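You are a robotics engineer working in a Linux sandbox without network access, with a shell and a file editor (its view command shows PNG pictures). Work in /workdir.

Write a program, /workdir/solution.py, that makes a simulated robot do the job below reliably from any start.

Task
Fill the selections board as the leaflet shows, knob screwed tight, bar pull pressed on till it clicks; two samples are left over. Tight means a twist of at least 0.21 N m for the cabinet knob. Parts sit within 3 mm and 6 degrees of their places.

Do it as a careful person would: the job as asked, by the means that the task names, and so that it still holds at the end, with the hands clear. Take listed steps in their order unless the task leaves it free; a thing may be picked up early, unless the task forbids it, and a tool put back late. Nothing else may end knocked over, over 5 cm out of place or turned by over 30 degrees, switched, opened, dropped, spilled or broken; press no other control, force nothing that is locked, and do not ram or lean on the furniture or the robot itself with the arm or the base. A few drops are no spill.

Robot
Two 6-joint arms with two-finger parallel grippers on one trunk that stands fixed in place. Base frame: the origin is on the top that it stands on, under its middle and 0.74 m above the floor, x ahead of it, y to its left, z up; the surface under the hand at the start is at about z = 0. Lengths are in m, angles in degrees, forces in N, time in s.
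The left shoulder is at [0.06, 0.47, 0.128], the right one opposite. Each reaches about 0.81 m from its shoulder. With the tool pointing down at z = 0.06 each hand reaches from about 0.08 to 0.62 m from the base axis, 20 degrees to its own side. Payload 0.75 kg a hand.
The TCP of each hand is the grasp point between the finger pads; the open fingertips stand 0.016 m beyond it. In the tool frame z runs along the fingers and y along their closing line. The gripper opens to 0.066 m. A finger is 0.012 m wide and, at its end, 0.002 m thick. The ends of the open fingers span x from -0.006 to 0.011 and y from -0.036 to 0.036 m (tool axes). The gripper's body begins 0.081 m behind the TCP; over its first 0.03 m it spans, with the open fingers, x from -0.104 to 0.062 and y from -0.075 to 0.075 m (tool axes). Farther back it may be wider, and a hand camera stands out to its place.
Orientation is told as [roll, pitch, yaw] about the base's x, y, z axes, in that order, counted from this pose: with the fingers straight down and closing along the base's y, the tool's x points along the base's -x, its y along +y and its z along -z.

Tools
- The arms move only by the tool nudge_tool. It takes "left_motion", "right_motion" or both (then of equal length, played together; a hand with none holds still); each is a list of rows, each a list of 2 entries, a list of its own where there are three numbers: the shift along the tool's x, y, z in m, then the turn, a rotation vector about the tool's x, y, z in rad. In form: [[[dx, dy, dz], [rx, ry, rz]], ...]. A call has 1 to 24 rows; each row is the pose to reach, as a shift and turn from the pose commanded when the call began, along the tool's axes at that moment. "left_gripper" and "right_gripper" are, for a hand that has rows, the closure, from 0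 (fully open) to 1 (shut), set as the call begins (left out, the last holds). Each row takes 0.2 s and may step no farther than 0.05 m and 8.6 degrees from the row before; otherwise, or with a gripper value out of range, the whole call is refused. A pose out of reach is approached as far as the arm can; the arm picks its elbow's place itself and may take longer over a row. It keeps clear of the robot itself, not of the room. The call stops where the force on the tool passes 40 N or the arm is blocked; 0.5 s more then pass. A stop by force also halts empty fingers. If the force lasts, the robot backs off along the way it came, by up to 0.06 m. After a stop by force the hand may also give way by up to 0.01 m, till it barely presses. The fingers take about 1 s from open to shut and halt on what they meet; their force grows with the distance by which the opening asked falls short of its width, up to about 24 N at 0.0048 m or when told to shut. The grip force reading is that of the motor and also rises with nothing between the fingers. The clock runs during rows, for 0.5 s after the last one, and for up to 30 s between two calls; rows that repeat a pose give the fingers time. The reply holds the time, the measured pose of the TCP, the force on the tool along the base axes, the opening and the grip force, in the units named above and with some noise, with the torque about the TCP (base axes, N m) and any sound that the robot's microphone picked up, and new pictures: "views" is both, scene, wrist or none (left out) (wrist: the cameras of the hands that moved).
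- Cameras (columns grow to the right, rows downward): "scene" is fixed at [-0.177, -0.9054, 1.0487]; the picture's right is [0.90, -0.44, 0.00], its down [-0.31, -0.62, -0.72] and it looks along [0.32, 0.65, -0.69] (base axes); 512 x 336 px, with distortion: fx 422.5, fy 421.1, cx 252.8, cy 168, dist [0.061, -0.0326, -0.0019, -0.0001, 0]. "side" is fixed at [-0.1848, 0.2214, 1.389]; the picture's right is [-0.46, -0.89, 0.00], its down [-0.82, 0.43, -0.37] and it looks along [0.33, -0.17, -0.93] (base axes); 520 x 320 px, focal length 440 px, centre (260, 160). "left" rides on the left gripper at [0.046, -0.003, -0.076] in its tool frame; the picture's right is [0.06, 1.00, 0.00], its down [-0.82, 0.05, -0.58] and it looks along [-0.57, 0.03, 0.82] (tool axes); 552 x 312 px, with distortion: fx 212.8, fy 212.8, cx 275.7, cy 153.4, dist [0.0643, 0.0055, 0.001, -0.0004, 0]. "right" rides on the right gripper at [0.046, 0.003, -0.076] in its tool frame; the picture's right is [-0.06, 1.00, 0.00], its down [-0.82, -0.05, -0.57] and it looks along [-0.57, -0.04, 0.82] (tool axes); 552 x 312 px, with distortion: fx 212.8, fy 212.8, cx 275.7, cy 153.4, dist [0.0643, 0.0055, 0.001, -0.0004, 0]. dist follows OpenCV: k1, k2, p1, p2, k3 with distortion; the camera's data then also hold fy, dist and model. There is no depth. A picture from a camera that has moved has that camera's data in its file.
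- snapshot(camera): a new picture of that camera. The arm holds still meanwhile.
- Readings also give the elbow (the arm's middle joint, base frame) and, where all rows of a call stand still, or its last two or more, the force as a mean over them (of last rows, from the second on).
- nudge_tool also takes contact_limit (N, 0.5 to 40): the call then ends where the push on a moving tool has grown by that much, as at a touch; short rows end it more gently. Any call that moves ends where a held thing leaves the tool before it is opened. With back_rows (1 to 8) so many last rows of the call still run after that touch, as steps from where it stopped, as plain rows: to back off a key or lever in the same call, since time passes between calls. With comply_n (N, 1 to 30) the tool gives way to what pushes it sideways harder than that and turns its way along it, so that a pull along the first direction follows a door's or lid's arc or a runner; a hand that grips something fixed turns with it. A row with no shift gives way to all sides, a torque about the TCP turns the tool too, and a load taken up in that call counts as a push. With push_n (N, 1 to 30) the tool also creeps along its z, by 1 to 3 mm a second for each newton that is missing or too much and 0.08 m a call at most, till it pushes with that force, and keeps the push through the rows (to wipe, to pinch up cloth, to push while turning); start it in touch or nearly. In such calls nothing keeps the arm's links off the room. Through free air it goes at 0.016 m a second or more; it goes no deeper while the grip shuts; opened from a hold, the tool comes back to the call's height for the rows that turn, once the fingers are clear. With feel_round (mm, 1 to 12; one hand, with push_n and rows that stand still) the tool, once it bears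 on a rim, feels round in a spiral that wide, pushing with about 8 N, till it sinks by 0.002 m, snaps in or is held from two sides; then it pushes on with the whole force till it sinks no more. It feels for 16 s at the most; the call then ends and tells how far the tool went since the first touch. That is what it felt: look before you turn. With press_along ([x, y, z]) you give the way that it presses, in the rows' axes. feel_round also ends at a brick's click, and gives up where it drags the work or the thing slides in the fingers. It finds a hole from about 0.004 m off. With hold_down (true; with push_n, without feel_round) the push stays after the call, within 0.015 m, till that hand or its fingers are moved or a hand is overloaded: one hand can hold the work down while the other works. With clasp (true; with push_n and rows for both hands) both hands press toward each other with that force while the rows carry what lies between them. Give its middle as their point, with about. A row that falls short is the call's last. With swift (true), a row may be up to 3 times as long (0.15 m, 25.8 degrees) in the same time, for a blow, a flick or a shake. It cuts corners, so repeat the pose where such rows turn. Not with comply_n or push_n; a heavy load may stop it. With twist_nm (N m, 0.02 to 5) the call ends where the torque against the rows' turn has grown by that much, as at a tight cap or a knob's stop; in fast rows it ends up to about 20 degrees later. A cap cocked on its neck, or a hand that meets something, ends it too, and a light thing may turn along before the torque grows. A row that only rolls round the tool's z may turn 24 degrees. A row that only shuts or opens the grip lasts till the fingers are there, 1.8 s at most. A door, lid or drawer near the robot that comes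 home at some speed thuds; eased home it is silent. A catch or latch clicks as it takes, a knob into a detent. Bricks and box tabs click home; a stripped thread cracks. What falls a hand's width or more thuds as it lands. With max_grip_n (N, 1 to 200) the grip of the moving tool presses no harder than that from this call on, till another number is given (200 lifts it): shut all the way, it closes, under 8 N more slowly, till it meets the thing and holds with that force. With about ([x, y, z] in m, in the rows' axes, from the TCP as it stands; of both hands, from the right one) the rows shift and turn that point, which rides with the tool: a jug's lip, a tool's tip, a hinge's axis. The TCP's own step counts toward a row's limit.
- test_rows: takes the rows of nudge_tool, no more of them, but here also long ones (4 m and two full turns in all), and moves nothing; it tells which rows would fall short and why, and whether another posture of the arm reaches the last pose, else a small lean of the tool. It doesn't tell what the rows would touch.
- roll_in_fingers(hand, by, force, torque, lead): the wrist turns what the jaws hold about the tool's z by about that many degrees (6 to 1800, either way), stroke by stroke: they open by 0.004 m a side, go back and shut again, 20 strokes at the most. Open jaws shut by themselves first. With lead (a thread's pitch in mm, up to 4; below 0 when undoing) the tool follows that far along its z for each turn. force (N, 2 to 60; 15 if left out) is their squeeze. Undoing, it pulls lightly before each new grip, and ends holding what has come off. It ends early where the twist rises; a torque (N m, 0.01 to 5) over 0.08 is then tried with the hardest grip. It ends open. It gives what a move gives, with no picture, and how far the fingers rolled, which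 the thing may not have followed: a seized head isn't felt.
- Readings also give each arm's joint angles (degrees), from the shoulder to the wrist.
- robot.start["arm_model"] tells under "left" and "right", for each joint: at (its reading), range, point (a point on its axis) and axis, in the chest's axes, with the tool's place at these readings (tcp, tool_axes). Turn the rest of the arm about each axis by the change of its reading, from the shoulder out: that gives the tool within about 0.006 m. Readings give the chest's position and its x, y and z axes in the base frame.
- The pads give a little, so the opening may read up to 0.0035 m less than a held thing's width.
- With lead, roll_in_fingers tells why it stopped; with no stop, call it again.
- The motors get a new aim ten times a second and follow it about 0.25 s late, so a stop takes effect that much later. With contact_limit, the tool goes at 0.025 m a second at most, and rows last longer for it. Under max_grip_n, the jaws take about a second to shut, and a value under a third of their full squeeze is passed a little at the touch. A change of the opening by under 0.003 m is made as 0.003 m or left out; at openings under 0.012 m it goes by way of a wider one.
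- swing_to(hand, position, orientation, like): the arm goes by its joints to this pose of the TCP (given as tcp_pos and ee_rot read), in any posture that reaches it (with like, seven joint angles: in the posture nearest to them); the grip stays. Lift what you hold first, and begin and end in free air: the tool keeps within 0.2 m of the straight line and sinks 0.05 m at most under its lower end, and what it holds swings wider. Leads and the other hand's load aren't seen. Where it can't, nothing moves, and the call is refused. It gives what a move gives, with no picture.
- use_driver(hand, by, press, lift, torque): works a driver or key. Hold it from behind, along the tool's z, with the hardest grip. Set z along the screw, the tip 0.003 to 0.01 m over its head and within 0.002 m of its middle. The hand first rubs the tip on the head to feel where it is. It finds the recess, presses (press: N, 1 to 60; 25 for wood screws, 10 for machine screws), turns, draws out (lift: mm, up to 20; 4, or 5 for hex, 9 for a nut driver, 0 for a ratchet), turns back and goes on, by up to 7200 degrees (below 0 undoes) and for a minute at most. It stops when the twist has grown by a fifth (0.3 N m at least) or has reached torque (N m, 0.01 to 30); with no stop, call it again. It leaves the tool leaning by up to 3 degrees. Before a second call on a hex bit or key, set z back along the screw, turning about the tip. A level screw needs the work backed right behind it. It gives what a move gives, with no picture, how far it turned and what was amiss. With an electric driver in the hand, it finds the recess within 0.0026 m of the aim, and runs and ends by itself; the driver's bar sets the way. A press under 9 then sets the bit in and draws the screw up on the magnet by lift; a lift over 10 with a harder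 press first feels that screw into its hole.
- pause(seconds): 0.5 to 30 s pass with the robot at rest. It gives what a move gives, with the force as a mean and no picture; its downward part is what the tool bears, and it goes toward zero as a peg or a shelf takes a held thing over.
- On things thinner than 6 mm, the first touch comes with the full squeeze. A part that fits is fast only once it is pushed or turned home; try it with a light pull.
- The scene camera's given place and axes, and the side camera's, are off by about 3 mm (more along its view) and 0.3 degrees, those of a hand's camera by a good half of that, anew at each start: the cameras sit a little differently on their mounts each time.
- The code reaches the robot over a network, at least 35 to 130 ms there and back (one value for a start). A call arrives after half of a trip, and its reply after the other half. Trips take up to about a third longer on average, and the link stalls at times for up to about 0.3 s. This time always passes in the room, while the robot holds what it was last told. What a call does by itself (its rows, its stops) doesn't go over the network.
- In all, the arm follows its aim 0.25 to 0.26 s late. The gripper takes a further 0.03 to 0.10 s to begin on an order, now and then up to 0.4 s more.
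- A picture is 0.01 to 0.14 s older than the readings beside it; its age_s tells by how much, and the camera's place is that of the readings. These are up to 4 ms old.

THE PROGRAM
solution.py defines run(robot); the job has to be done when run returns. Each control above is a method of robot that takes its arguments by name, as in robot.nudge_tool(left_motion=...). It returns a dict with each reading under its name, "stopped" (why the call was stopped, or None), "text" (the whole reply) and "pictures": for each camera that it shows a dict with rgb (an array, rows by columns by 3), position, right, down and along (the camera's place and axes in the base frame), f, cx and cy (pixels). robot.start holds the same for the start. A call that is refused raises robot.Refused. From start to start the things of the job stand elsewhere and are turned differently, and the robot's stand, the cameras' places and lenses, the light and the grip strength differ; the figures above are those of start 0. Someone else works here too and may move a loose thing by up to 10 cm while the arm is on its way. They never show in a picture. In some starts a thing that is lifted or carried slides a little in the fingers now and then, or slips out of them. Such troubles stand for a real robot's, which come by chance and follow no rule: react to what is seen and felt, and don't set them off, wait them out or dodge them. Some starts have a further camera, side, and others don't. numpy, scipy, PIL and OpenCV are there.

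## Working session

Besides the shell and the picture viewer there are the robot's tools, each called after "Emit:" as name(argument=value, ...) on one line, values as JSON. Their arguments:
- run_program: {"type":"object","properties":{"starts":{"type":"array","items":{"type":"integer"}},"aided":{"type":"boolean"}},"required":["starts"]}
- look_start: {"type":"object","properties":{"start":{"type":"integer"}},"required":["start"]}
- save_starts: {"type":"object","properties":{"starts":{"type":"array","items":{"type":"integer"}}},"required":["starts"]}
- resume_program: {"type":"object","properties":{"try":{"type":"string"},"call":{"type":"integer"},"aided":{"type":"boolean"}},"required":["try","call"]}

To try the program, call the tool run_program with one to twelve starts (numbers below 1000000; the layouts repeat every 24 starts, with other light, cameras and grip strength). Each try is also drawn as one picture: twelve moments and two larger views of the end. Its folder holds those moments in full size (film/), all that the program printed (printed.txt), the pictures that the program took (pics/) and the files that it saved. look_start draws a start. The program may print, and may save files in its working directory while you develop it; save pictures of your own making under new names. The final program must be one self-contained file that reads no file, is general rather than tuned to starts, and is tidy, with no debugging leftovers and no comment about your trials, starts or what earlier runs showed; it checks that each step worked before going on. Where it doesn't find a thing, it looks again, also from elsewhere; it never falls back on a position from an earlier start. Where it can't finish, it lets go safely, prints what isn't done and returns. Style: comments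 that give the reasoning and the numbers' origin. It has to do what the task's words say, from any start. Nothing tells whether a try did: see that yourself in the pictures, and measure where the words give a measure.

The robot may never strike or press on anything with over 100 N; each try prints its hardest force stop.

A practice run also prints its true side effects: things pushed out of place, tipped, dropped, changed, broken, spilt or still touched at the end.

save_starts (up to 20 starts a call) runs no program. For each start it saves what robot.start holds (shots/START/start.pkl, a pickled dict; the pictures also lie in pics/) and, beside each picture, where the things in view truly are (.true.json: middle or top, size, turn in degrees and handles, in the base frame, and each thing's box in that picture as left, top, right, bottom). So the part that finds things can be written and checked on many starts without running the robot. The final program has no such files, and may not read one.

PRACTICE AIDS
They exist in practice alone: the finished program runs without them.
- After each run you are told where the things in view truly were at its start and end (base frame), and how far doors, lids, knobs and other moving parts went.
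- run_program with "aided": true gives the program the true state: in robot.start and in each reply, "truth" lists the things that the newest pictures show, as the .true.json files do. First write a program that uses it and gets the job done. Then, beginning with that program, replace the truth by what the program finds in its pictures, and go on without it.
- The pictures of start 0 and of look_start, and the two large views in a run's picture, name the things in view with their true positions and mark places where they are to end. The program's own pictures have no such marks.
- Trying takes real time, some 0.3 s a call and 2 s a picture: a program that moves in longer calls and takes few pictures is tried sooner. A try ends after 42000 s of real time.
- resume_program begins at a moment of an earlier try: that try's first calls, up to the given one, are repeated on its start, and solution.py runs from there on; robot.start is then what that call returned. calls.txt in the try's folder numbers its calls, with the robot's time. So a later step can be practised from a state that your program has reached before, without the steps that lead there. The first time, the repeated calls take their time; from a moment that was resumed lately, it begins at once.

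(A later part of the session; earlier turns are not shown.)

Emit:
run_program(starts=[216,217,218,219,220,221,222,223])

```text
start 216: the program ran to its end; ended at 1634 s after 845 calls; force stops 0; side effects: none; picture: runs/043_start216/film.png
truly, at the start (base frame, m): oak flooring sample middle [0.467, 0.389, 0.01], turned 93.0 degrees; walnut flooring sample middle [0.329, 0.212, 0.01], turned -92.0 degrees; marble counter sample middle [0.243, 0.337, 0.01], turned 102.0 degrees; granite counter sample middle [0.221, 0.249, 0.01], turned 84.0 degrees; teal hexagon tile middle [0.299, -0.309, 0.009], turned -155.0 degrees; orange hexagon tile middle [0.193, -0.435, 0.009], turned -36.0 degrees; green paint puck middle [0.301, -0.422, 0.009], turned -17.0 degrees; blue paint puck middle [0.151, -0.107, 0.009], turned 67.0 degrees; yellow paint puck middle [0.096, -0.282, 0.009], turned 169.0 degrees; knob backplate middle [0.46, -0.318, 0.005], turned 104.0 degrees; cabinet knob middle [0.237, -0.226, 0.015], turned -81.0 degrees; bar pull middle [0.381, -0.417, 0.007], turned 0.0 degrees; selections board middle [0.305, -0.01, 0.023], turned -90.0 degrees; ash flooring sample middle [0.36, 0.3, 0.01], turned -90.0 degrees; pink paint puck middle [0.222, -0.31, 0.009], turned -90.0 degrees; selections leaflet middle [0.606, -0.007, 0.133], turned -87.0 degrees
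truly, at the end (base frame, m): oak flooring sample middle [0.345, 0.125, 0.022], turned 90.0 degrees; walnut flooring sample middle [0.345, 0.058, 0.022], turned -90.0 degrees; marble counter sample middle [0.377, -0.01, 0.022], turned 180.0 degrees; granite counter sample middle [0.313, -0.01, 0.022], turned 180.0 degrees; teal hexagon tile middle [0.237, 0.126, 0.021], turned 90.0 degrees; orange hexagon tile middle [0.237, 0.058, 0.021], turned 150.0 degrees; green paint puck middle [0.237, -0.022, 0.021], turned -3.0 degrees; blue paint puck middle [0.237, -0.082, 0.021], turned -172.0 degrees; yellow paint puck middle [0.237, -0.141, 0.021], turned -146.0 degrees; knob backplate middle [0.345, -0.105, 0.03], turned -150.0 degrees; cabinet knob middle [0.345, -0.105, 0.05], turned -18.0 degrees; bar pull middle [0.345, -0.156, 0.047], turned -90.0 degrees; ash flooring sample middle [0.36, 0.3, 0.01], turned -90.0 degrees; pink paint puck middle [0.222, -0.31, 0.009], turned -90.0 degrees; porch column middle [0.428, 0.795, 0.024], turned -90.0 degrees
The board is filled.

start 217: the program ran to its end; ended at 1543 s after 810 calls; force stops 0; side effects: none; picture: runs/043_start217/film.png
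truly, at the start (base frame, m): oak flooring sample middle [0.286, 0.391, 0.01], turned -102.0 degrees; walnut flooring sample middle [0.254, 0.169, 0.01], turned -73.0 degrees; marble counter sample middle [0.094, 0.326, 0.01], turned -19.0 degrees; granite counter sample middle [0.099, 0.228, 0.01], turned 3.0 degrees; teal hexagon tile middle [0.101, -0.34, 0.009], turned 1.0 degrees; orange hexagon tile middle [0.043, -0.108, 0.009], turned -94.0 degrees; green paint puck middle [0.259, -0.281, 0.009], turned -125.0 degrees; blue paint puck middle [0.231, -0.498, 0.009], turned -92.0 degrees; yellow paint puck middle [0.538, -0.368, 0.009], turned 132.0 degrees; knob backplate middle [0.232, -0.569, 0.005], turned 161.0 degrees; cabinet knob middle [0.393, -0.301, 0.015], turned 91.0 degrees; bar pull middle [0.33, -0.397, 0.007], turned -66.0 degrees; selections board middle [0.255, -0.06, 0.023], turned -90.0 degrees; selections leaflet middle [0.501, -0.002, 0.133], turned -85.0 degrees; ash flooring sample middle [0.31, 0.25, 0.01], turned -90.0 degrees; pink paint puck middle [0.172, -0.36, 0.009], turned -90.0 degrees
truly, at the end (base frame, m): oak flooring sample middle [0.294, 0.075, 0.022], turned -90.0 degrees; walnut flooring sample middle [0.295, 0.008, 0.022], turned 90.0 degrees; marble counter sample middle [0.327, -0.06, 0.022], turned 180.0 degrees; granite counter sample middle [0.263, -0.06, 0.022], turned -90.0 degrees; teal hexagon tile middle [0.187, 0.076, 0.021], turned 150.0 degrees; orange hexagon tile middle [0.187, 0.008, 0.021], turned -89.0 degrees; green paint puck middle [0.187, -0.072, 0.021], turned 164.0 degrees; blue paint puck middle [0.187, -0.132, 0.021], turned 23.0 degrees; yellow paint puck middle [0.188, -0.192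, 0.021], turned -108.0 degrees; knob backplate middle [0.295, -0.155, 0.03], turned -64.0 degrees; cabinet knob middle [0.295, -0.155, 0.05], turned -95.0 degrees; bar pull middle [0.295, -0.206, 0.047], turned -90.0 degrees; pink paint puck middle [0.172, -0.36, 0.009], turned -90.0 degrees; ash flooring sample middle [0.31, 0.25, 0.01], turned -90.0 degrees; selections board middle [0.255, -0.06, 0.023], turned -90.0 degrees; model cypress middle [0.412, 0.79, 0.047], turned -90.0 degrees
The board is filled.

start 218: the program ran to its end; ended at 1884 s after 1036 calls; force stops 0; side effects: none; picture: runs/043_start218/film.png
truly, at the start (base frame, m): oak flooring sample middle [0.519, 0.462, 0.01], turned -89.0 degrees; walnut flooring sample middle [0.344, 0.283, 0.01], turned -94.0 degrees; marble counter sample middle [0.229, 0.447, 0.01], turned -46.0 degrees; granite counter sample middle [0.218, 0.324, 0.01], turned -137.0 degrees; teal hexagon tile middle [0.109, -0.196, 0.009], turned 135.0 degrees; orange hexagon tile middle [0.316, -0.211, 0.009], turned 38.0 degrees; green paint puck middle [0.13, -0.298, 0.009], turned 146.0 degrees; blue paint puck middle [0.379, -0.332, 0.009], turned 71.0 degrees; yellow paint puck middle [0.574, -0.294, 0.009], turned 56.0 degrees; knob backplate middle [0.482, -0.439, 0.005], turned -18.0 degrees; cabinet knob middle [0.311, -0.33, 0.015], turned -19.0 degrees; bar pull middle [0.459, -0.25, 0.007], turned -71.0 degrees; selections board middle [0.305, 0.04, 0.023], turned -90.0 degrees; pink paint puck middle [0.222, -0.26, 0.009], turned -90.0 degrees; ash flooring sample middle [0.36, 0.35, 0.01], turned -90.0 degrees; selections leaflet middle [0.56, 0.072, 0.133], turned -83.0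 degrees
truly, at the end (base frame, m): oak flooring sample middle [0.345, 0.175, 0.022], turned -90.0 degrees; walnut flooring sample middle [0.345, 0.108, 0.022], turned 90.0 degrees; marble counter sample middle [0.377, 0.04, 0.022], turned 90.0 degrees; granite counter sample middle [0.313, 0.04, 0.022], turned -90.0 degrees; teal hexagon tile middle [0.237, 0.176, 0.021], turned -90.0 degrees; orange hexagon tile middle [0.237, 0.109, 0.021], turned -90.0 degrees; green paint puck middle [0.237, 0.029, 0.021], turned -101.0 degrees; blue paint puck middle [0.237, -0.031, 0.021], turned 116.0 degrees; yellow paint puck middle [0.237, -0.091, 0.021], turned -124.0 degrees; knob backplate middle [0.345, -0.054, 0.03], turned 83.0 degrees; cabinet knob middle [0.345, -0.054, 0.05], turned 92.0 degrees; bar pull middle [0.345, -0.105, 0.047], turned 90.0 degrees; ash flooring sample middle [0.36, 0.35, 0.01], turned -90.0 degrees; pink paint puck middle [0.222, -0.26, 0.009], turned -90.0 degrees; selections leaflet middle [0.56, 0.072, 0.133], turned -83.0 degrees
walnut: the walnut has slipped out of the fingers
backplate: the backplate has slipped out of the fingers
The board is filled.

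start 219: the program ran to its end; ended at 1505 s after 818 calls; force stops 0; side effects: none; picture: runs/043_start219/film.png
truly, at the start (base frame, m): oak flooring sample middle [0.316, 0.403, 0.01], turned 8.0 degrees; walnut flooring sample middle [0.267, 0.223, 0.01], turned -102.0 degrees; marble counter sample middle [0.213, 0.378, 0.01], turned -156.0 degrees; granite counter sample middle [0.046, 0.195, 0.01], turned 163.0 degrees; teal hexagon tile middle [0.355, -0.293, 0.009], turned 91.0 degrees; orange hexagon tile middle [0.481, -0.388, 0.009], turned 4.0 degrees; green paint puck middle [0.387, -0.385, 0.009], turned 30.0 degrees; blue paint puck middle [0.312, -0.437, 0.009], turned -15.0 degrees; yellow paint puck middle [0.473, 0.031, 0.009], turned -145.0 degrees; knob backplate middle [0.194, -0.413, 0.005], turned 147.0 degrees; cabinet knob middle [0.22, -0.227, 0.015], turned -136.0 degrees; bar pull middle [0.482, -0.293, 0.007], turned -113.0 degrees; selections board middle [0.305, -0.01, 0.023], turned -90.0 degrees; selections leaflet middle [0.619, 0.037, 0.133], turned -88.0 degrees; ash flooring sample middle [0.36, 0.3, 0.01], turned -90.0 degrees; pink paint puck middle [0.222, -0.31, 0.009], turned -90.0 degrees
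truly, at the end (base frame, m): oak flooring sample middle [0.345, 0.125, 0.022], turned 90.0 degrees; walnut flooring sample middle [0.345, 0.058, 0.022], turned -90.0 degrees; marble counter sample middle [0.377, -0.01, 0.022], turned 0.0 degrees; granite counter sample middle [0.313, -0.01, 0.022], turned -90.0 degrees; teal hexagon tile middle [0.237, 0.125, 0.021], turned -30.0 degrees; orange hexagon tile middle [0.237, 0.059, 0.021], turned -30.0 degrees; green paint puck middle [0.237, -0.021, 0.021], turned 15.0 degrees; blue paint puck middle [0.237, -0.082, 0.021], turned 30.0 degrees; yellow paint puck middle [0.237, -0.142, 0.021], turned 95.0 degrees; knob backplate middle [0.346, -0.105, 0.03], turned -92.0 degrees; cabinet knob middle [0.345, -0.105, 0.05], turned -72.0 degrees; bar pull middle [0.345, -0.156, 0.047], turned 90.0 degrees; ash flooring sample middle [0.36, 0.3, 0.01], turned -90.0 degrees; pink paint puck middle [0.222, -0.31, 0.009], turned -90.0 degrees; porch column middle [0.428, 0.795, 0.024], turned -90.0 degrees
The board is filled.

start 220: the program ran to its end; ended at 1422 s after 755 calls; force stops 0; side effects: none; picture: runs/043_start220/film.png
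truly, at the start (base frame, m): oak flooring sample middle [0.245, 0.454, 0.01], turned 58.0 degrees; walnut flooring sample middle [0.34, 0.226, 0.01], turned -102.0 degrees; marble counter sample middle [0.23, 0.32, 0.01], turned -130.0 degrees; granite counter sample middle [0.138, 0.099, 0.01], turned 49.0 degrees; teal hexagon tile middle [0.306, -0.256, 0.009], turned 123.0 degrees; orange hexagon tile middle [0.474, -0.37, 0.009], turned 15.0 degrees; green paint puck middle [0.37, -0.361, 0.009], turned -173.0 degrees; blue paint puck middle [0.098, -0.048, 0.009], turned 106.0 degrees; yellow paint puck middle [0.46, -0.124, 0.009], turned 174.0 degrees; knob backplate middle [0.102, -0.136, 0.005], turned 32.0 degrees; cabinet knob middle [0.249, -0.399, 0.015], turned 178.0 degrees; bar pull middle [0.019, -0.191, 0.007], turned 20.0 degrees; selections board middle [0.305, -0.01, 0.023], turned -90.0 degrees; ash flooring sample middle [0.36, 0.3, 0.01], turned -90.0 degrees; pink paint puck middle [0.222, -0.31, 0.009], turned -90.0 degrees; selections leaflet middle [0.605, 0.045, 0.133], turned -93.0 degrees
truly, at the end (base frame, m): oak flooring sample middle [0.345, 0.125, 0.022], turned 90.0 degrees; walnut flooring sample middle [0.345, 0.058, 0.022], turned 90.0 degrees; marble counter sample middle [0.377, -0.011, 0.022], turned 0.0 degrees; granite counter sample middle [0.313, -0.01, 0.022], turned 90.0 degrees; teal hexagon tile middle [0.237, 0.125, 0.021], turned -29.0 degrees; orange hexagon tile middle [0.237, 0.058, 0.021], turned -30.0 degrees; green paint puck middle [0.236, -0.022, 0.021], turned 171.0 degrees; blue paint puck middle [0.236, -0.082, 0.021], turned -118.0 degrees; yellow paint puck middle [0.236, -0.142, 0.021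], turned 112.0 degrees; knob backplate middle [0.344, -0.105, 0.03], turned 62.0 degrees; cabinet knob middle [0.345, -0.105, 0.05], turned -59.0 degrees; bar pull middle [0.345, -0.156, 0.047], turned -90.0 degrees; ash flooring sample middle [0.36, 0.3, 0.01], turned -90.0 degrees
The board is filled.

start 221: the program ran to its end; ended at 1521 s after 824 calls; force stops 0; side effects: none; picture: runs/043_start221/film.png
truly, at the start (base frame, m): oak flooring sample middle [0.505, 0.291, 0.01], turned -93.0 degrees; walnut flooring sample middle [0.344, 0.219, 0.01], turned -92.0 degrees; marble counter sample middle [0.273, 0.384, 0.01], turned -71.0 degrees; granite counter sample middle [0.116, 0.219, 0.01], turned 14.0 degrees; teal hexagon tile middle [0.548, -0.295, 0.009], turned -79.0 degrees; orange hexagon tile middle [0.449, -0.263, 0.009], turned 92.0 degrees; green paint puck middle [0.053, -0.219, 0.009], turned 26.0 degrees; blue paint puck middle [0.039, -0.108, 0.009], turned 42.0 degrees; yellow paint puck middle [0.136, -0.118, 0.009], turned -98.0 degrees; knob backplate middle [0.316, -0.278, 0.005], turned 19.0 degrees; cabinet knob middle [0.314, -0.339, 0.015], turned 151.0 degrees; bar pull middle [0.23, -0.487, 0.007], turned 145.0 degrees; selections board middle [0.305, -0.01, 0.023], turned -90.0 degrees; pink paint puck middle [0.222, -0.31, 0.009], turned -90.0 degrees; ash flooring sample middle [0.36, 0.3, 0.01], turned -90.0 degrees; selections leaflet middle [0.61, -0.004, 0.133], turned -92.0 degrees
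truly, at the end (base frame, m): oak flooring sample middle [0.345, 0.125, 0.022], turned 90.0 degrees; walnut flooring sample middle [0.345, 0.057, 0.022], turned -90.0 degrees; marble counter sample middle [0.377, -0.01, 0.022], turned 0.0 degrees; granite counter sample middle [0.313, -0.01, 0.022], turned 90.0 degrees; teal hexagon tile middle [0.237, 0.126, 0.021], turned -90.0 degrees; orange hexagon tile middle [0.237, 0.058, 0.021], turned -30.0 degrees; green paint puck middle [0.237, -0.022, 0.021], turned -64.0 degrees; blue paint puck middle [0.237, -0.082, 0.021], turned -138.0 degrees; yellow paint puck middle [0.237, -0.141, 0.021], turned -9.0 degrees; knob backplate middle [0.345, -0.105, 0.03], turned 65.0 degrees; cabinet knob middle [0.345, -0.105, 0.05], turned -87.0 degrees; bar pull middle [0.345, -0.156, 0.047], turned 90.0 degrees; ash flooring sample middle [0.36, 0.3, 0.01], turned -90.0 degrees; pink paint puck middle [0.222, -0.31, 0.009], turned -90.0 degrees; porch column middle [0.428, 0.795, 0.024], turned -90.0 degrees
The board is filled.

start 222: the program ran to its end; ended at 1633 s after 907 calls; force stops 0; side effects: none; picture: runs/043_start222/film.png
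truly, at the start (base frame, m): oak flooring sample middle [0.212, 0.329, 0.01], turned 22.0 degrees; walnut flooring sample middle [0.276, 0.227, 0.01], turned -94.0 degrees; marble counter sample middle [0.118, 0.296, 0.01], turned 169.0 degrees; granite counter sample middle [0.106, 0.184, 0.01], turned -69.0 degrees; teal hexagon tile middle [0.346, -0.296, 0.009], turned 153.0 degrees; orange hexagon tile middle [0.534, -0.373, 0.009], turned -77.0 degrees; green paint puck middle [0.526, -0.243, 0.009], turned 92.0 degrees; blue paint puck middle [0.155, -0.365, 0.009], turned -18.0 degrees; yellow paint puck middle [0.185, -0.239, 0.009], turned 114.0 degrees; knob backplate middle [0.233, -0.4, 0.005], turned 148.0 degrees; cabinet knob middle [0.094, -0.139, 0.015], turned -41.0 degrees; bar pull middle [0.426, -0.481, 0.007], turned -4.0 degrees; selections board middle [0.305, -0.01, 0.023], turned -90.0 degrees; selections leaflet middle [0.577, 0.07, 0.133], turned -77.0 degrees; pink paint puck middle [0.222, -0.31, 0.009], turned -90.0 degrees; ash flooring sample middle [0.36, 0.3, 0.01], turned -90.0 degrees
truly, at the end (base frame, m): oak flooring sample middle [0.345, 0.125, 0.022], turned 90.0 degrees; walnut flooring sample middle [0.345, 0.058, 0.022], turned -90.0 degrees; marble counter sample middle [0.377, -0.011, 0.022], turned 0.0 degrees; granite counter sample middle [0.313, -0.011, 0.022], turned 0.0 degrees; teal hexagon tile middle [0.237, 0.126, 0.021], turned 30.0 degrees; orange hexagon tile middle [0.237, 0.058, 0.021], turned -90.0 degrees; green paint puck middle [0.237, -0.021, 0.021], turned 122.0 degrees; blue paint puck middle [0.237, -0.081, 0.021], turned 73.0 degrees; yellow paint puck middle [0.236, -0.141, 0.021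], turned -171.0 degrees; knob backplate middle [0.345, -0.106, 0.03], turned -155.0 degrees; cabinet knob middle [0.345, -0.105, 0.05], turned 35.0 degrees; bar pull middle [0.345, -0.156, 0.047], turned -90.0 degrees; ash flooring sample middle [0.36, 0.3, 0.01], turned -90.0 degrees; pink paint puck middle [0.222, -0.31, 0.009], turned -90.0 degrees; selections leaflet middle [0.577, 0.07, 0.133], turned -77.0 degrees
pull: the pull has slipped out of the fingers
The board is filled.

start 223: the program ran to its end; ended at 1638 s after 882 calls; force stops 0; side effects: none; picture: runs/043_start223/film.png
truly, at the start (base frame, m): oak flooring sample middle [0.296, 0.427, 0.01], turned -53.0 degrees; walnut flooring sample middle [0.394, 0.225, 0.01], turned -88.0 degrees; marble counter sample middle [0.1, 0.218, 0.01], turned 129.0 degrees; granite counter sample middle [0.206, 0.229, 0.01], turned -105.0 degrees; teal hexagon tile middle [0.039, -0.092, 0.009], turned 127.0 degrees; orange hexagon tile middle [0.411, -0.495, 0.009], turned -100.0 degrees; green paint puck middle [0.314, -0.444, 0.009], turned 163.0 degrees; blue paint puck middle [0.082, -0.32, 0.009], turned 153.0 degrees; yellow paint puck middle [0.491, -0.286, 0.009], turned -173.0 degrees; knob backplate middle [0.135, -0.005, 0.005], turned 41.0 degrees; cabinet knob middle [0.464, -0.035, 0.015], turned -22.0 degrees; bar pull middle [0.505, -0.2, 0.007], turned -109.0 degrees; selections board middle [0.305, -0.01, 0.023], turned -90.0 degrees; ash flooring sample middle [0.36, 0.3, 0.01], turned -90.0 degrees; pink paint puck middle [0.222, -0.31, 0.009], turned -90.0 degrees; selections leaflet middle [0.611, 0.064, 0.133], turned -91.0 degrees
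truly, at the end (base frame, m): oak flooring sample middle [0.345, 0.125, 0.022], turned -90.0 degrees; walnut flooring sample middle [0.345, 0.058, 0.022], turned -90.0 degrees; marble counter sample middle [0.377, -0.01, 0.022], turned -90.0 degrees; granite counter sample middle [0.313, -0.01, 0.022], turned 0.0 degrees; teal hexagon tile middle [0.237, 0.126, 0.021], turned 30.0 degrees; orange hexagon tile middle [0.237, 0.059, 0.021], turned -150.0 degrees; green paint puck middle [0.237, -0.021, 0.021], turned 148.0 degrees; blue paint puck middle [0.237, -0.081, 0.021], turned -163.0 degrees; yellow paint puck middle [0.237, -0.141, 0.021], turned -53.0 degrees; knob backplate middle [0.345, -0.105, 0.03], turned 132.0 degrees; cabinet knob middle [0.345, -0.105, 0.05], turned -80.0 degrees; bar pull middle [0.345, -0.156, 0.047], turned -90.0 degrees; ash flooring sample middle [0.36, 0.3, 0.01], turned -90.0 degrees; pink paint puck middle [0.222, -0.31, 0.009], turned -90.0 degrees
orange: the orange is not where it was
The board is filled.
```

```bash
cd /workdir; md5sum solution.py
```

```text
fca9c7ac2ec7d300d4cf5d34259f9453  solution.py
```

View /workdir/runs/043_start218/film.png

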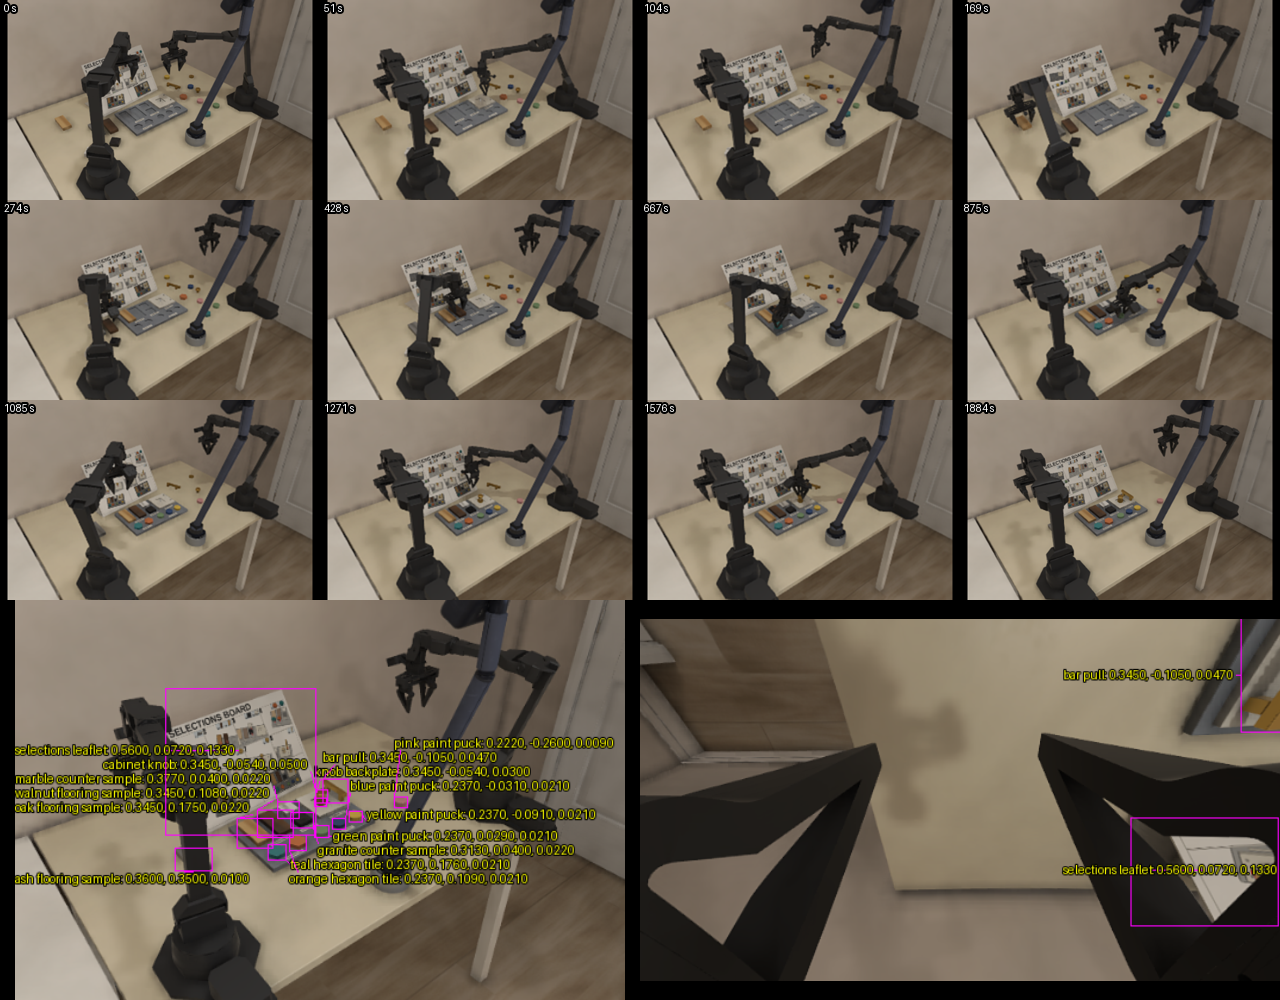

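Emit:
run_program(starts=[224,225,226,227,228,229,230,231])

```text
start 224: the program ran to its end; ended at 1387 s after 732 calls; force stops 0; side effects: none; picture: runs/044_start224/film.png
truly, at the start (base frame, m): oak flooring sample middle [0.439, 0.436, 0.01], turned -96.0 degrees; walnut flooring sample middle [0.424, 0.224, 0.01], turned -103.0 degrees; marble counter sample middle [0.241, 0.307, 0.01], turned 53.0 degrees; granite counter sample middle [0.131, 0.101, 0.01], turned -141.0 degrees; teal hexagon tile middle [0.425, -0.262, 0.009], turned 95.0 degrees; orange hexagon tile middle [0.262, -0.244, 0.009], turned 12.0 degrees; green paint puck middle [0.113, -0.053, 0.009], turned 146.0 degrees; blue paint puck middle [0.394, -0.372, 0.009], turned -33.0 degrees; yellow paint puck middle [0.463, -0.332, 0.009], turned -91.0 degrees; knob backplate middle [0.166, -0.355, 0.005], turned 12.0 degrees; cabinet knob middle [0.134, -0.255, 0.015], turned 91.0 degrees; bar pull middle [0.322, -0.468, 0.007], turned 52.0 degrees; selections board middle [0.305, -0.01, 0.023], turned -90.0 degrees; ash flooring sample middle [0.36, 0.3, 0.01], turned -90.0 degrees; pink paint puck middle [0.222, -0.31, 0.009], turned -90.0 degrees; selections leaflet middle [0.586, -0.068, 0.133], turned -85.0 degrees
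truly, at the end (base frame, m): oak flooring sample middle [0.345, 0.125, 0.022], turned -90.0 degrees; walnut flooring sample middle [0.345, 0.058, 0.022], turned -90.0 degrees; marble counter sample middle [0.377, -0.01, 0.022], turned -180.0 degrees; granite counter sample middle [0.313, -0.01, 0.022], turned -90.0 degrees; teal hexagon tile middle [0.237, 0.125, 0.021], turned 29.0 degrees; orange hexagon tile middle [0.237, 0.059, 0.021], turned -90.0 degrees; green paint puck middle [0.237, -0.022, 0.021], turned 176.0 degrees; blue paint puck middle [0.237, -0.081, 0.021], turned 11.0 degrees; yellow paint puck middle [0.237, -0.142, 0.021], turned 103.0 degrees; knob backplate middle [0.344, -0.105, 0.03], turned 57.0 degrees; cabinet knob middle [0.345, -0.105, 0.05], turned 155.0 degrees; bar pull middle [0.345, -0.156, 0.047], turned -90.0 degrees; ash flooring sample middle [0.36, 0.3, 0.01], turned -90.0 degrees; pink paint puck middle [0.222, -0.31, 0.009], turned -90.0 degrees; porch column middle [0.428, 0.795, 0.024], turned -90.0 degrees
The board is filled.

start 225: the program ran to its end; ended at 1983 s after 1109 calls; force stops 0; side effects: none; picture: runs/044_start225/film.png
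truly, at the start (base frame, m): oak flooring sample middle [0.369, 0.455, 0.01], turned 129.0 degrees; walnut flooring sample middle [0.333, 0.211, 0.01], turned -92.0 degrees; marble counter sample middle [0.061, 0.151, 0.01], turned -129.0 degrees; granite counter sample middle [0.195, 0.261, 0.01], turned -113.0 degrees; teal hexagon tile middle [0.397, -0.425, 0.009], turned -139.0 degrees; orange hexagon tile middle [0.196, -0.238, 0.009], turned -1.0 degrees; green paint puck middle [0.32, -0.371, 0.009], turned 51.0 degrees; blue paint puck middle [0.062, -0.338, 0.009], turned 66.0 degrees; yellow paint puck middle [0.407, 0.049, 0.009], turned -93.0 degrees; knob backplate middle [0.419, -0.309, 0.005], turned -159.0 degrees; cabinet knob middle [0.232, -0.46, 0.015], turned -30.0 degrees; bar pull middle [0.024, -0.219, 0.007], turned -142.0 degrees; selections board middle [0.255, -0.01, 0.023], turned -90.0 degrees; selections leaflet middle [0.565, 0.032, 0.133], turned -93.0 degrees; ash flooring sample middle [0.31, 0.3, 0.01], turned -90.0 degrees; pink paint puck middle [0.172, -0.31, 0.009], turned -90.0 degrees
truly, at the end (base frame, m): oak flooring sample middle [0.295, 0.125, 0.022], turned 90.0 degrees; walnut flooring sample middle [0.295, 0.058, 0.022], turned -90.0 degrees; marble counter sample middle [0.327, -0.01, 0.022], turned -180.0 degrees; granite counter sample middle [0.263, -0.01, 0.022], turned 0.0 degrees; teal hexagon tile middle [0.187, 0.125, 0.021], turned 30.0 degrees; orange hexagon tile middle [0.187, 0.059, 0.021], turned -30.0 degrees; green paint puck middle [0.187, -0.021, 0.021], turned 30.0 degrees; blue paint puck middle [0.187, -0.082, 0.021], turned 81.0 degrees; yellow paint puck middle [0.187, -0.142,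 0.021], turned -163.0 degrees; knob backplate middle [0.294, -0.105, 0.03], turned -71.0 degrees; cabinet knob middle [0.295, -0.105, 0.05], turned 31.0 degrees; bar pull middle [0.295, -0.156, 0.047], turned -90.0 degrees; ash flooring sample middle [0.31, 0.3, 0.01], turned -90.0 degrees; pink paint puck middle [0.172, -0.31, 0.009], turned -90.0 degrees; porch column middle [0.378, 0.795, 0.024], turned -90.0 degrees; porch column middle [0.422, 0.795, 0.024], turned -90.0 degrees
marble: the marble has slipped out of the fingers
marble: the marble has slipped out of the fingers
granite: the granite is not where it was
granite: the granite has slipped out of the fingers
The board is filled.

start 226: the program ran to its end; ended at 1536 s after 783 calls; force stops 0; side effects: none; picture: runs/044_start226/film.png
truly, at the start (base frame, m): oak flooring sample middle [0.504, 0.311, 0.01], turned -104.0 degrees; walnut flooring sample middle [0.381, 0.221, 0.01], turned -108.0 degrees; marble counter sample middle [0.206, 0.386, 0.01], turned 80.0 degrees; granite counter sample middle [0.25, 0.241, 0.01], turned 87.0 degrees; teal hexagon tile middle [0.249, -0.515, 0.009], turned -114.0 degrees; orange hexagon tile middle [0.526, -0.409, 0.009], turned 95.0 degrees; green paint puck middle [0.179, -0.369, 0.009], turned 167.0 degrees; blue paint puck middle [0.335, -0.238, 0.009], turned 12.0 degrees; yellow paint puck middle [0.37, -0.481, 0.009], turned 62.0 degrees; knob backplate middle [0.541, -0.287, 0.005], turned 141.0 degrees; cabinet knob middle [0.213, -0.244, 0.015], turned 126.0 degrees; bar pull middle [0.398, -0.332, 0.007], turned -178.0 degrees; selections board middle [0.305, -0.01, 0.023], turned -90.0 degrees; ash flooring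 sample middle [0.36, 0.3, 0.01], turned -90.0 degrees; pink paint puck middle [0.222, -0.31, 0.009], turned -90.0 degrees; selections leaflet middle [0.604, 0.018, 0.133], turned -93.0 degrees
truly, at the end (base frame, m): oak flooring sample middle [0.345, 0.124, 0.022], turned -90.0 degrees; walnut flooring sample middle [0.345, 0.057, 0.022], turned -90.0 degrees; marble counter sample middle [0.377, -0.011, 0.022], turned 180.0 degrees; granite counter sample middle [0.312, -0.011, 0.022], turned 180.0 degrees; teal hexagon tile middle [0.237, 0.125, 0.021], turned 90.0 degrees; orange hexagon tile middle [0.237, 0.058, 0.021], turned 30.0 degrees; green paint puck middle [0.236, -0.022, 0.021], turned 122.0 degrees; blue paint puck middle [0.237, -0.081, 0.021], turned 12.0 degrees; yellow paint puck middle [0.236, -0.141, 0.021], turned -164.0 degrees; knob backplate middle [0.344, -0.106, 0.03], turned -40.0 degrees; cabinet knob middle [0.345, -0.105, 0.05], turned -169.0 degrees; bar pull middle [0.345, -0.156, 0.047], turned 90.0 degrees; ash flooring sample middle [0.36, 0.3, 0.01], turned -90.0 degrees; pink paint puck middle [0.222, -0.31, 0.009], turned -90.0 degrees; porch column middle [0.428, 0.795, 0.024], turned -90.0 degrees; selections board middle [0.305, -0.01, 0.023], turned -90.0 degrees
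The board is filled.

start 227: the program ran to its end; ended at 1757 s after 1010 calls; force stops 1, the hardest at 45 N; side effects: none; picture: runs/044_start227/film.png
truly, at the start (base frame, m): oak flooring sample middle [0.224, 0.413, 0.01], turned 164.0 degrees; walnut flooring sample middle [0.4, 0.228, 0.01], turned 95.0 degrees; marble counter sample middle [0.071, 0.3, 0.01], turned -123.0 degrees; granite counter sample middle [0.187, 0.229, 0.01], turned 112.0 degrees; teal hexagon tile middle [0.455, -0.399, 0.009], turned 169.0 degrees; orange hexagon tile middle [0.279, -0.239, 0.009], turned -64.0 degrees; green paint puck middle [0.355, -0.45, 0.009], turned -30.0 degrees; blue paint puck middle [0.101, -0.23, 0.009], turned 13.0 degrees; yellow paint puck middle [0.498, -0.221, 0.009], turned 150.0 degrees; knob backplate middle [0.354, -0.337, 0.005], turned 11.0 degrees; cabinet knob middle [0.428, -0.482, 0.015], turned -7.0 degrees; bar pull middle [0.214, -0.412, 0.007], turned -5.0 degrees; pink paint puck middle [0.222, -0.31, 0.009], turned -90.0 degrees; selections board middle [0.305, -0.01, 0.023], turned -90.0 degrees; ash flooring sample middle [0.36, 0.3, 0.01], turned -90.0 degrees; selections leaflet middle [0.6, 0.079, 0.133], turned -84.0 degrees
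truly, at the end (base frame, m): oak flooring sample middle [0.345, 0.125, 0.022], turned 90.0 degrees; walnut flooring sample middle [0.345, 0.058, 0.022], turned 90.0 degrees; marble counter sample middle [0.377, -0.01, 0.022], turned 90.0 degrees; granite counter sample middle [0.313, -0.01, 0.022], turned 180.0 degrees; teal hexagon tile middle [0.237, 0.125, 0.021], turned 90.0 degrees; orange hexagon tile middle [0.237, 0.059, 0.021], turned 90.0 degrees; green paint puck middle [0.237, -0.022, 0.021], turned 119.0 degrees; blue paint puck middle [0.237, -0.081, 0.021], turned 78.0 degrees; yellow paint puck middle [0.237, -0.141, 0.021], turned -33.0 degrees; knob backplate middle [0.345, -0.104, 0.03], turned 72.0 degrees; cabinet knob middle [0.345, -0.105, 0.05], turned 128.0 degrees; bar pull middle [0.345, -0.156, 0.047], turned -90.0 degrees; ash flooring sample middle [0.36, 0.3, 0.01], turned -90.0 degrees; pink paint puck middle [0.222, -0.31, 0.009], turned -90.0 degrees; porch column middle [0.428, 0.795, 0.024], turned -90.0 degrees; porch column middle [0.472, 0.795, 0.024], turned -90.0 degrees
teal: a pose is out of the right arm's reach
pull: the right arm was stopped: stopped in row 17 (right hand): the force on the tool passed its limit at 45 N (the readings are from after the stop); the commanded pose is now the measured one
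The board is filled.

start 228: the program ran to its end; ended at 1581 s after 889 calls; force stops 0; side effects: none; picture: runs/044_start228/film.png
truly, at the start (base frame, m): oak flooring sample middle [0.494, 0.441, 0.01], turned -112.0 degrees; walnut flooring sample middle [0.432, 0.223, 0.01], turned 88.0 degrees; marble counter sample middle [0.289, 0.373, 0.01], turned 12.0 degrees; granite counter sample middle [0.1, 0.118, 0.01], turned -157.0 degrees; teal hexagon tile middle [0.368, -0.453, 0.009], turned -1.0 degrees; orange hexagon tile middle [0.102, -0.094, 0.009], turned -31.0 degrees; green paint puck middle [0.1, -0.208, 0.009], turned -146.0 degrees; blue paint puck middle [0.468, -0.106, 0.009], turned 151.0 degrees; yellow paint puck middle [0.411, -0.388, 0.009], turned -166.0 degrees; knob backplate middle [0.252, -0.424, 0.005], turned -18.0 degrees; cabinet knob middle [0.379, -0.324, 0.015], turned -18.0 degrees; bar pull middle [0.419, -0.249, 0.007], turned 75.0 degrees; selections board middle [0.305, -0.01, 0.023], turned -90.0 degrees; ash flooring sample middle [0.36, 0.3, 0.01], turned -90.0 degrees; pink paint puck middle [0.222, -0.31, 0.009], turned -90.0 degrees; selections leaflet middle [0.614, 0.007, 0.133], turned -92.0 degrees
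truly, at the end (base frame, m): oak flooring sample middle [0.345, 0.125, 0.022], turned -90.0 degrees; walnut flooring sample middle [0.345, 0.057, 0.022], turned 90.0 degrees; marble counter sample middle [0.376, -0.01, 0.022], turned -180.0 degrees; granite counter sample middle [0.313, -0.011, 0.022], turned -90.0 degrees; teal hexagon tile middle [0.237, 0.125, 0.021], turned -90.0 degrees; orange hexagon tile middle [0.237, 0.058, 0.021], turned -30.0 degrees; green paint puck middle [0.237, -0.022, 0.021], turned 154.0 degrees; blue paint puck middle [0.237, -0.082, 0.021], turned 31.0 degrees; yellow paint puck middle [0.237, -0.142, 0.021], turned -12.0 degrees; knob backplate middle [0.345, -0.105, 0.03], turned 73.0 degrees; cabinet knob middle [0.345, -0.105, 0.049], turned 91.0 degrees; bar pull middle [0.345, -0.156, 0.047], turned -90.0 degrees; ash flooring sample middle [0.36, 0.3, 0.01], turned -90.0 degrees; pink paint puck middle [0.222, -0.31, 0.009], turned -90.0 degrees; porch column middle [0.428, 0.795, 0.024], turned -90.0 degrees; selections board middle [0.305, -0.01, 0.023], turned -90.0 degrees
granite: the granite is not where it was
The board is filled.

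start 229: the program ran to its end; ended at 1397 s after 744 calls; force stops 0; side effects: none; picture: runs/044_start229/film.png
truly, at the start (base frame, m): oak flooring sample middle [0.422, 0.49, 0.01], turned 124.0 degrees; walnut flooring sample middle [0.407, 0.225, 0.01], turned -94.0 degrees; marble counter sample middle [0.161, 0.316, 0.01], turned 99.0 degrees; granite counter sample middle [0.138, 0.236, 0.01], turned -172.0 degrees; teal hexagon tile middle [0.421, -0.389, 0.009], turned 28.0 degrees; orange hexagon tile middle [0.32, -0.353, 0.009], turned 106.0 degrees; green paint puck middle [0.193, -0.5, 0.009], turned 27.0 degrees; blue paint puck middle [0.422, -0.285, 0.009], turned -21.0 degrees; yellow paint puck middle [0.461, -0.066, 0.009], turned 46.0 degrees; knob backplate middle [0.115, -0.336, 0.005], turned 50.0 degrees; cabinet knob middle [0.255, -0.412, 0.015], turned -44.0 degrees; bar pull middle [0.461, -0.479, 0.007], turned 61.0 degrees; selections board middle [0.305, -0.01, 0.023], turned -90.0 degrees; ash flooring sample middle [0.36, 0.3, 0.01], turned -90.0 degrees; pink paint puck middle [0.222, -0.31, 0.009], turned -90.0 degrees; selections leaflet middle [0.604, -0.004, 0.133], turned -91.0 degrees
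truly, at the end (base frame, m): oak flooring sample middle [0.345, 0.125, 0.022], turned 90.0 degrees; walnut flooring sample middle [0.345, 0.058, 0.022], turned -90.0 degrees; marble counter sample middle [0.377, -0.011, 0.022], turned -90.0 degrees; granite counter sample middle [0.313, -0.01, 0.022], turned -90.0 degrees; teal hexagon tile middle [0.237, 0.126, 0.021], turned -150.0 degrees; orange hexagon tile middle [0.237, 0.058, 0.021], turned 30.0 degrees; green paint puck middle [0.236, -0.022, 0.021], turned 28.0 degrees; blue paint puck middle [0.237, -0.082, 0.021], turned 69.0 degrees; yellow paint puck middle [0.237, -0.142, 0.021], turned 1.0 degrees; knob backplate middle [0.344, -0.105, 0.03], turned 81.0 degrees; cabinet knob middle [0.345, -0.105, 0.05], turned 92.0 degrees; bar pull middle [0.345, -0.156, 0.047], turned 90.0 degrees; ash flooring sample middle [0.36, 0.3, 0.01], turned -90.0 degrees; pink paint puck middle [0.222, -0.31, 0.009], turned -90.0 degrees; porch column middle [0.428, 0.795, 0.024], turned -90.0 degrees
The board is filled.

start 230: the program ran to its end; ended at 1759 s after 989 calls; force stops 0; side effects: none; picture: runs/044_start230/film.png
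truly, at the start (base frame, m): oak flooring sample middle [0.279, 0.446, 0.01], turned -7.0 degrees; walnut flooring sample middle [0.355, 0.224, 0.01], turned -84.0 degrees; marble counter sample middle [0.067, 0.21, 0.01], turned 160.0 degrees; granite counter sample middle [0.208, 0.226, 0.01], turned 122.0 degrees; teal hexagon tile middle [0.111, -0.154, 0.009], turned -149.0 degrees; orange hexagon tile middle [0.297, -0.253, 0.009], turned 108.0 degrees; green paint puck middle [0.334, -0.319, 0.009], turned -1.0 degrees; blue paint puck middle [0.219, -0.243, 0.009], turned -145.0 degrees; yellow paint puck middle [0.112, -0.335, 0.009], turned 95.0 degrees; knob backplate middle [0.024, -0.092, 0.005], turned 145.0 degrees; cabinet knob middle [0.25, -0.495, 0.015], turned 157.0 degrees; bar pull middle [0.438, -0.265, 0.007], turned -39.0 degrees; selections board middle [0.305, -0.01, 0.023], turned -90.0 degrees; selections leaflet middle [0.608, -0.019, 0.133], turned -91.0 degrees; ash flooring sample middle [0.36, 0.3, 0.01], turned -90.0 degrees; pink paint puck middle [0.222, -0.31, 0.009], turned -90.0 degrees
truly, at the end (base frame, m): oak flooring sample middle [0.345, 0.125, 0.022], turned 90.0 degrees; walnut flooring sample middle [0.345, 0.058, 0.022], turned 90.0 degrees; marble counter sample middle [0.377, -0.01, 0.022], turned 0.0 degrees; granite counter sample middle [0.313, -0.01, 0.022], turned 180.0 degrees; teal hexagon tile middle [0.237, 0.126, 0.021], turned 90.0 degrees; orange hexagon tile middle [0.237, 0.059, 0.021], turned 90.0 degrees; green paint puck middle [0.236, -0.022, 0.021], turned -33.0 degrees; blue paint puck middle [0.237, -0.081, 0.021], turned -160.0 degrees; yellow paint puck middle [0.237, -0.142, 0.021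], turned 140.0 degrees; knob backplate middle [0.345, -0.105, 0.03], turned -74.0 degrees; cabinet knob middle [0.345, -0.105, 0.049], turned -60.0 degrees; bar pull middle [0.345, -0.156, 0.047], turned -90.0 degrees; ash flooring sample middle [0.36, 0.3, 0.01], turned -90.0 degrees; pink paint puck middle [0.222, -0.31, 0.009], turned -90.0 degrees; porch column middle [0.428, 0.795, 0.024], turned -90.0 degrees
walnut: the fingers do not get down round the walnut
teal: the teal has slipped out of the fingers
The board is filled.

start 231: the program ran to its end; ended at 1489 s after 958 calls; force stops 0; side effects: none; picture: runs/044_start231/film.png
truly, at the start (base frame, m): oak flooring sample middle [0.264, 0.475, 0.01], turned 63.0 degrees; walnut flooring sample middle [0.313, 0.284, 0.01], turned -89.0 degrees; marble counter sample middle [0.068, 0.239, 0.01], turned 19.0 degrees; granite counter sample middle [0.182, 0.307, 0.01], turned -65.0 degrees; teal hexagon tile middle [0.012, -0.155, 0.009], turned -51.0 degrees; orange hexagon tile middle [0.324, -0.187, 0.009], turned 100.0 degrees; green paint puck middle [0.417, -0.383, 0.009], turned -27.0 degrees; blue paint puck middle [0.074, -0.077, 0.009], turned 100.0 degrees; yellow paint puck middle [0.296, -0.258, 0.009], turned 62.0 degrees; knob backplate middle [0.264, -0.368, 0.005], turned -151.0 degrees; cabinet knob middle [0.477, -0.23, 0.015], turned -109.0 degrees; bar pull middle [0.19, -0.394, 0.007], turned -22.0 degrees; ash flooring sample middle [0.31, 0.35, 0.01], turned -90.0 degrees; selections board middle [0.255, 0.04, 0.023], turned -90.0 degrees; selections leaflet middle [0.554, 0.039, 0.133], turned -90.0 degrees; pink paint puck middle [0.172, -0.26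, 0.009], turned -90.0 degrees
truly, at the end (base frame, m): oak flooring sample middle [0.295, 0.175, 0.022], turned 90.0 degrees; walnut flooring sample middle [0.295, 0.108, 0.022], turned -90.0 degrees; marble counter sample middle [0.327, 0.04, 0.022], turned 0.0 degrees; granite counter sample middle [0.263, 0.04, 0.022], turned 0.0 degrees; teal hexagon tile middle [0.187, 0.175, 0.021], turned 150.0 degrees; orange hexagon tile middle [0.187, 0.108, 0.021], turned -150.0 degrees; green paint puck middle [0.187, 0.029, 0.021], turned -42.0 degrees; blue paint puck middle [0.187, -0.032, 0.021], turned 111.0 degrees; yellow paint puck middle [0.187, -0.092, 0.021], turned 152.0 degrees; knob backplate middle [0.296, -0.055, 0.03], turned -91.0 degrees; cabinet knob middle [0.497, -0.177, 0.017], turned 70.0 degrees; bar pull middle [0.19, -0.394, 0.007], turned -22.0 degrees; ash flooring sample middle [0.31, 0.35, 0.01], turned -90.0 degrees; pink paint puck middle [0.172, -0.26, 0.009], turned -90.0 degrees
blue: the blue is not where it was
knob: the knob has slipped out of the fingers
knob: no hand can take the knob from where it is to its place
knob: no hand can take the knob from where it is to its place
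knob: no hand can take the knob from where it is to its place
knob: no hand can take the knob from where it is to its place
knob: no hand can take the knob from where it is to its place
Giving up: the knob could not be fitted, and the later steps have to wait for it
Not done: knob, pull
```

```bash
cd /workdir; ls runs/044_start231/pics | tail -12; ls runs/044_start231/pics | wc -l; grep -n swing runs/044_start231/calls.txt | head -20; echo; grep -n swing runs/044_start227/calls.txt; ls runs/044_start227/film; cat dev/mont.py
```

```text
978_left.json
978_left.png
981_left.json
981_left.png
984_left.json
984_left.png
991_right.json
991_right.png
994_right.json
994_right.png
997_right.json
997_right.png
550
428:428 718.1 s swing_to
630:630 1037.4 s swing_to

303:303 470.1 s swing_to
863:863 1537.1 s swing_to
00_0s.png
01_51s.png
02_89s.png
03_164s.png
04_272s.png
05_422s.png
06_587s.png
07_808s.png
08_999s.png
09_1242s.png
10_1455s.png
11_1757s.png
import cv2,numpy as np
def mont(ims,path,cols=3,scale=1,labels=None,rgb=True,interp=cv2.INTER_CUBIC):
    out=[]
    for i,im in enumerate(ims):
        im=np.ascontiguousarray(im[:,:,::-1] if rgb else im)
        if scale!=1: im=cv2.resize(im,None,fx=scale,fy=scale,interpolation=interp)
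        else: im=im.copy()
        cv2.putText(im,str(labels[i] if labels is not None else i),(4,14),0,0.45,(0,255,255),1,cv2.LINE_AA);out.append(im)
    H=max(i.shape[0] for i in out);W=max(i.shape[1] for i in out)
    out=[np.pad(i,((0,H-i.shape[0]),(0,W-i.shape[1]),(0,0))) for i in out]
    while len(out)%cols: out.append(np.zeros_like(out[0]))
    cv2.imwrite(path,np.vstack([np.hstack(out[i:i+cols]) for i in range(0,len(out),cols)]))
```

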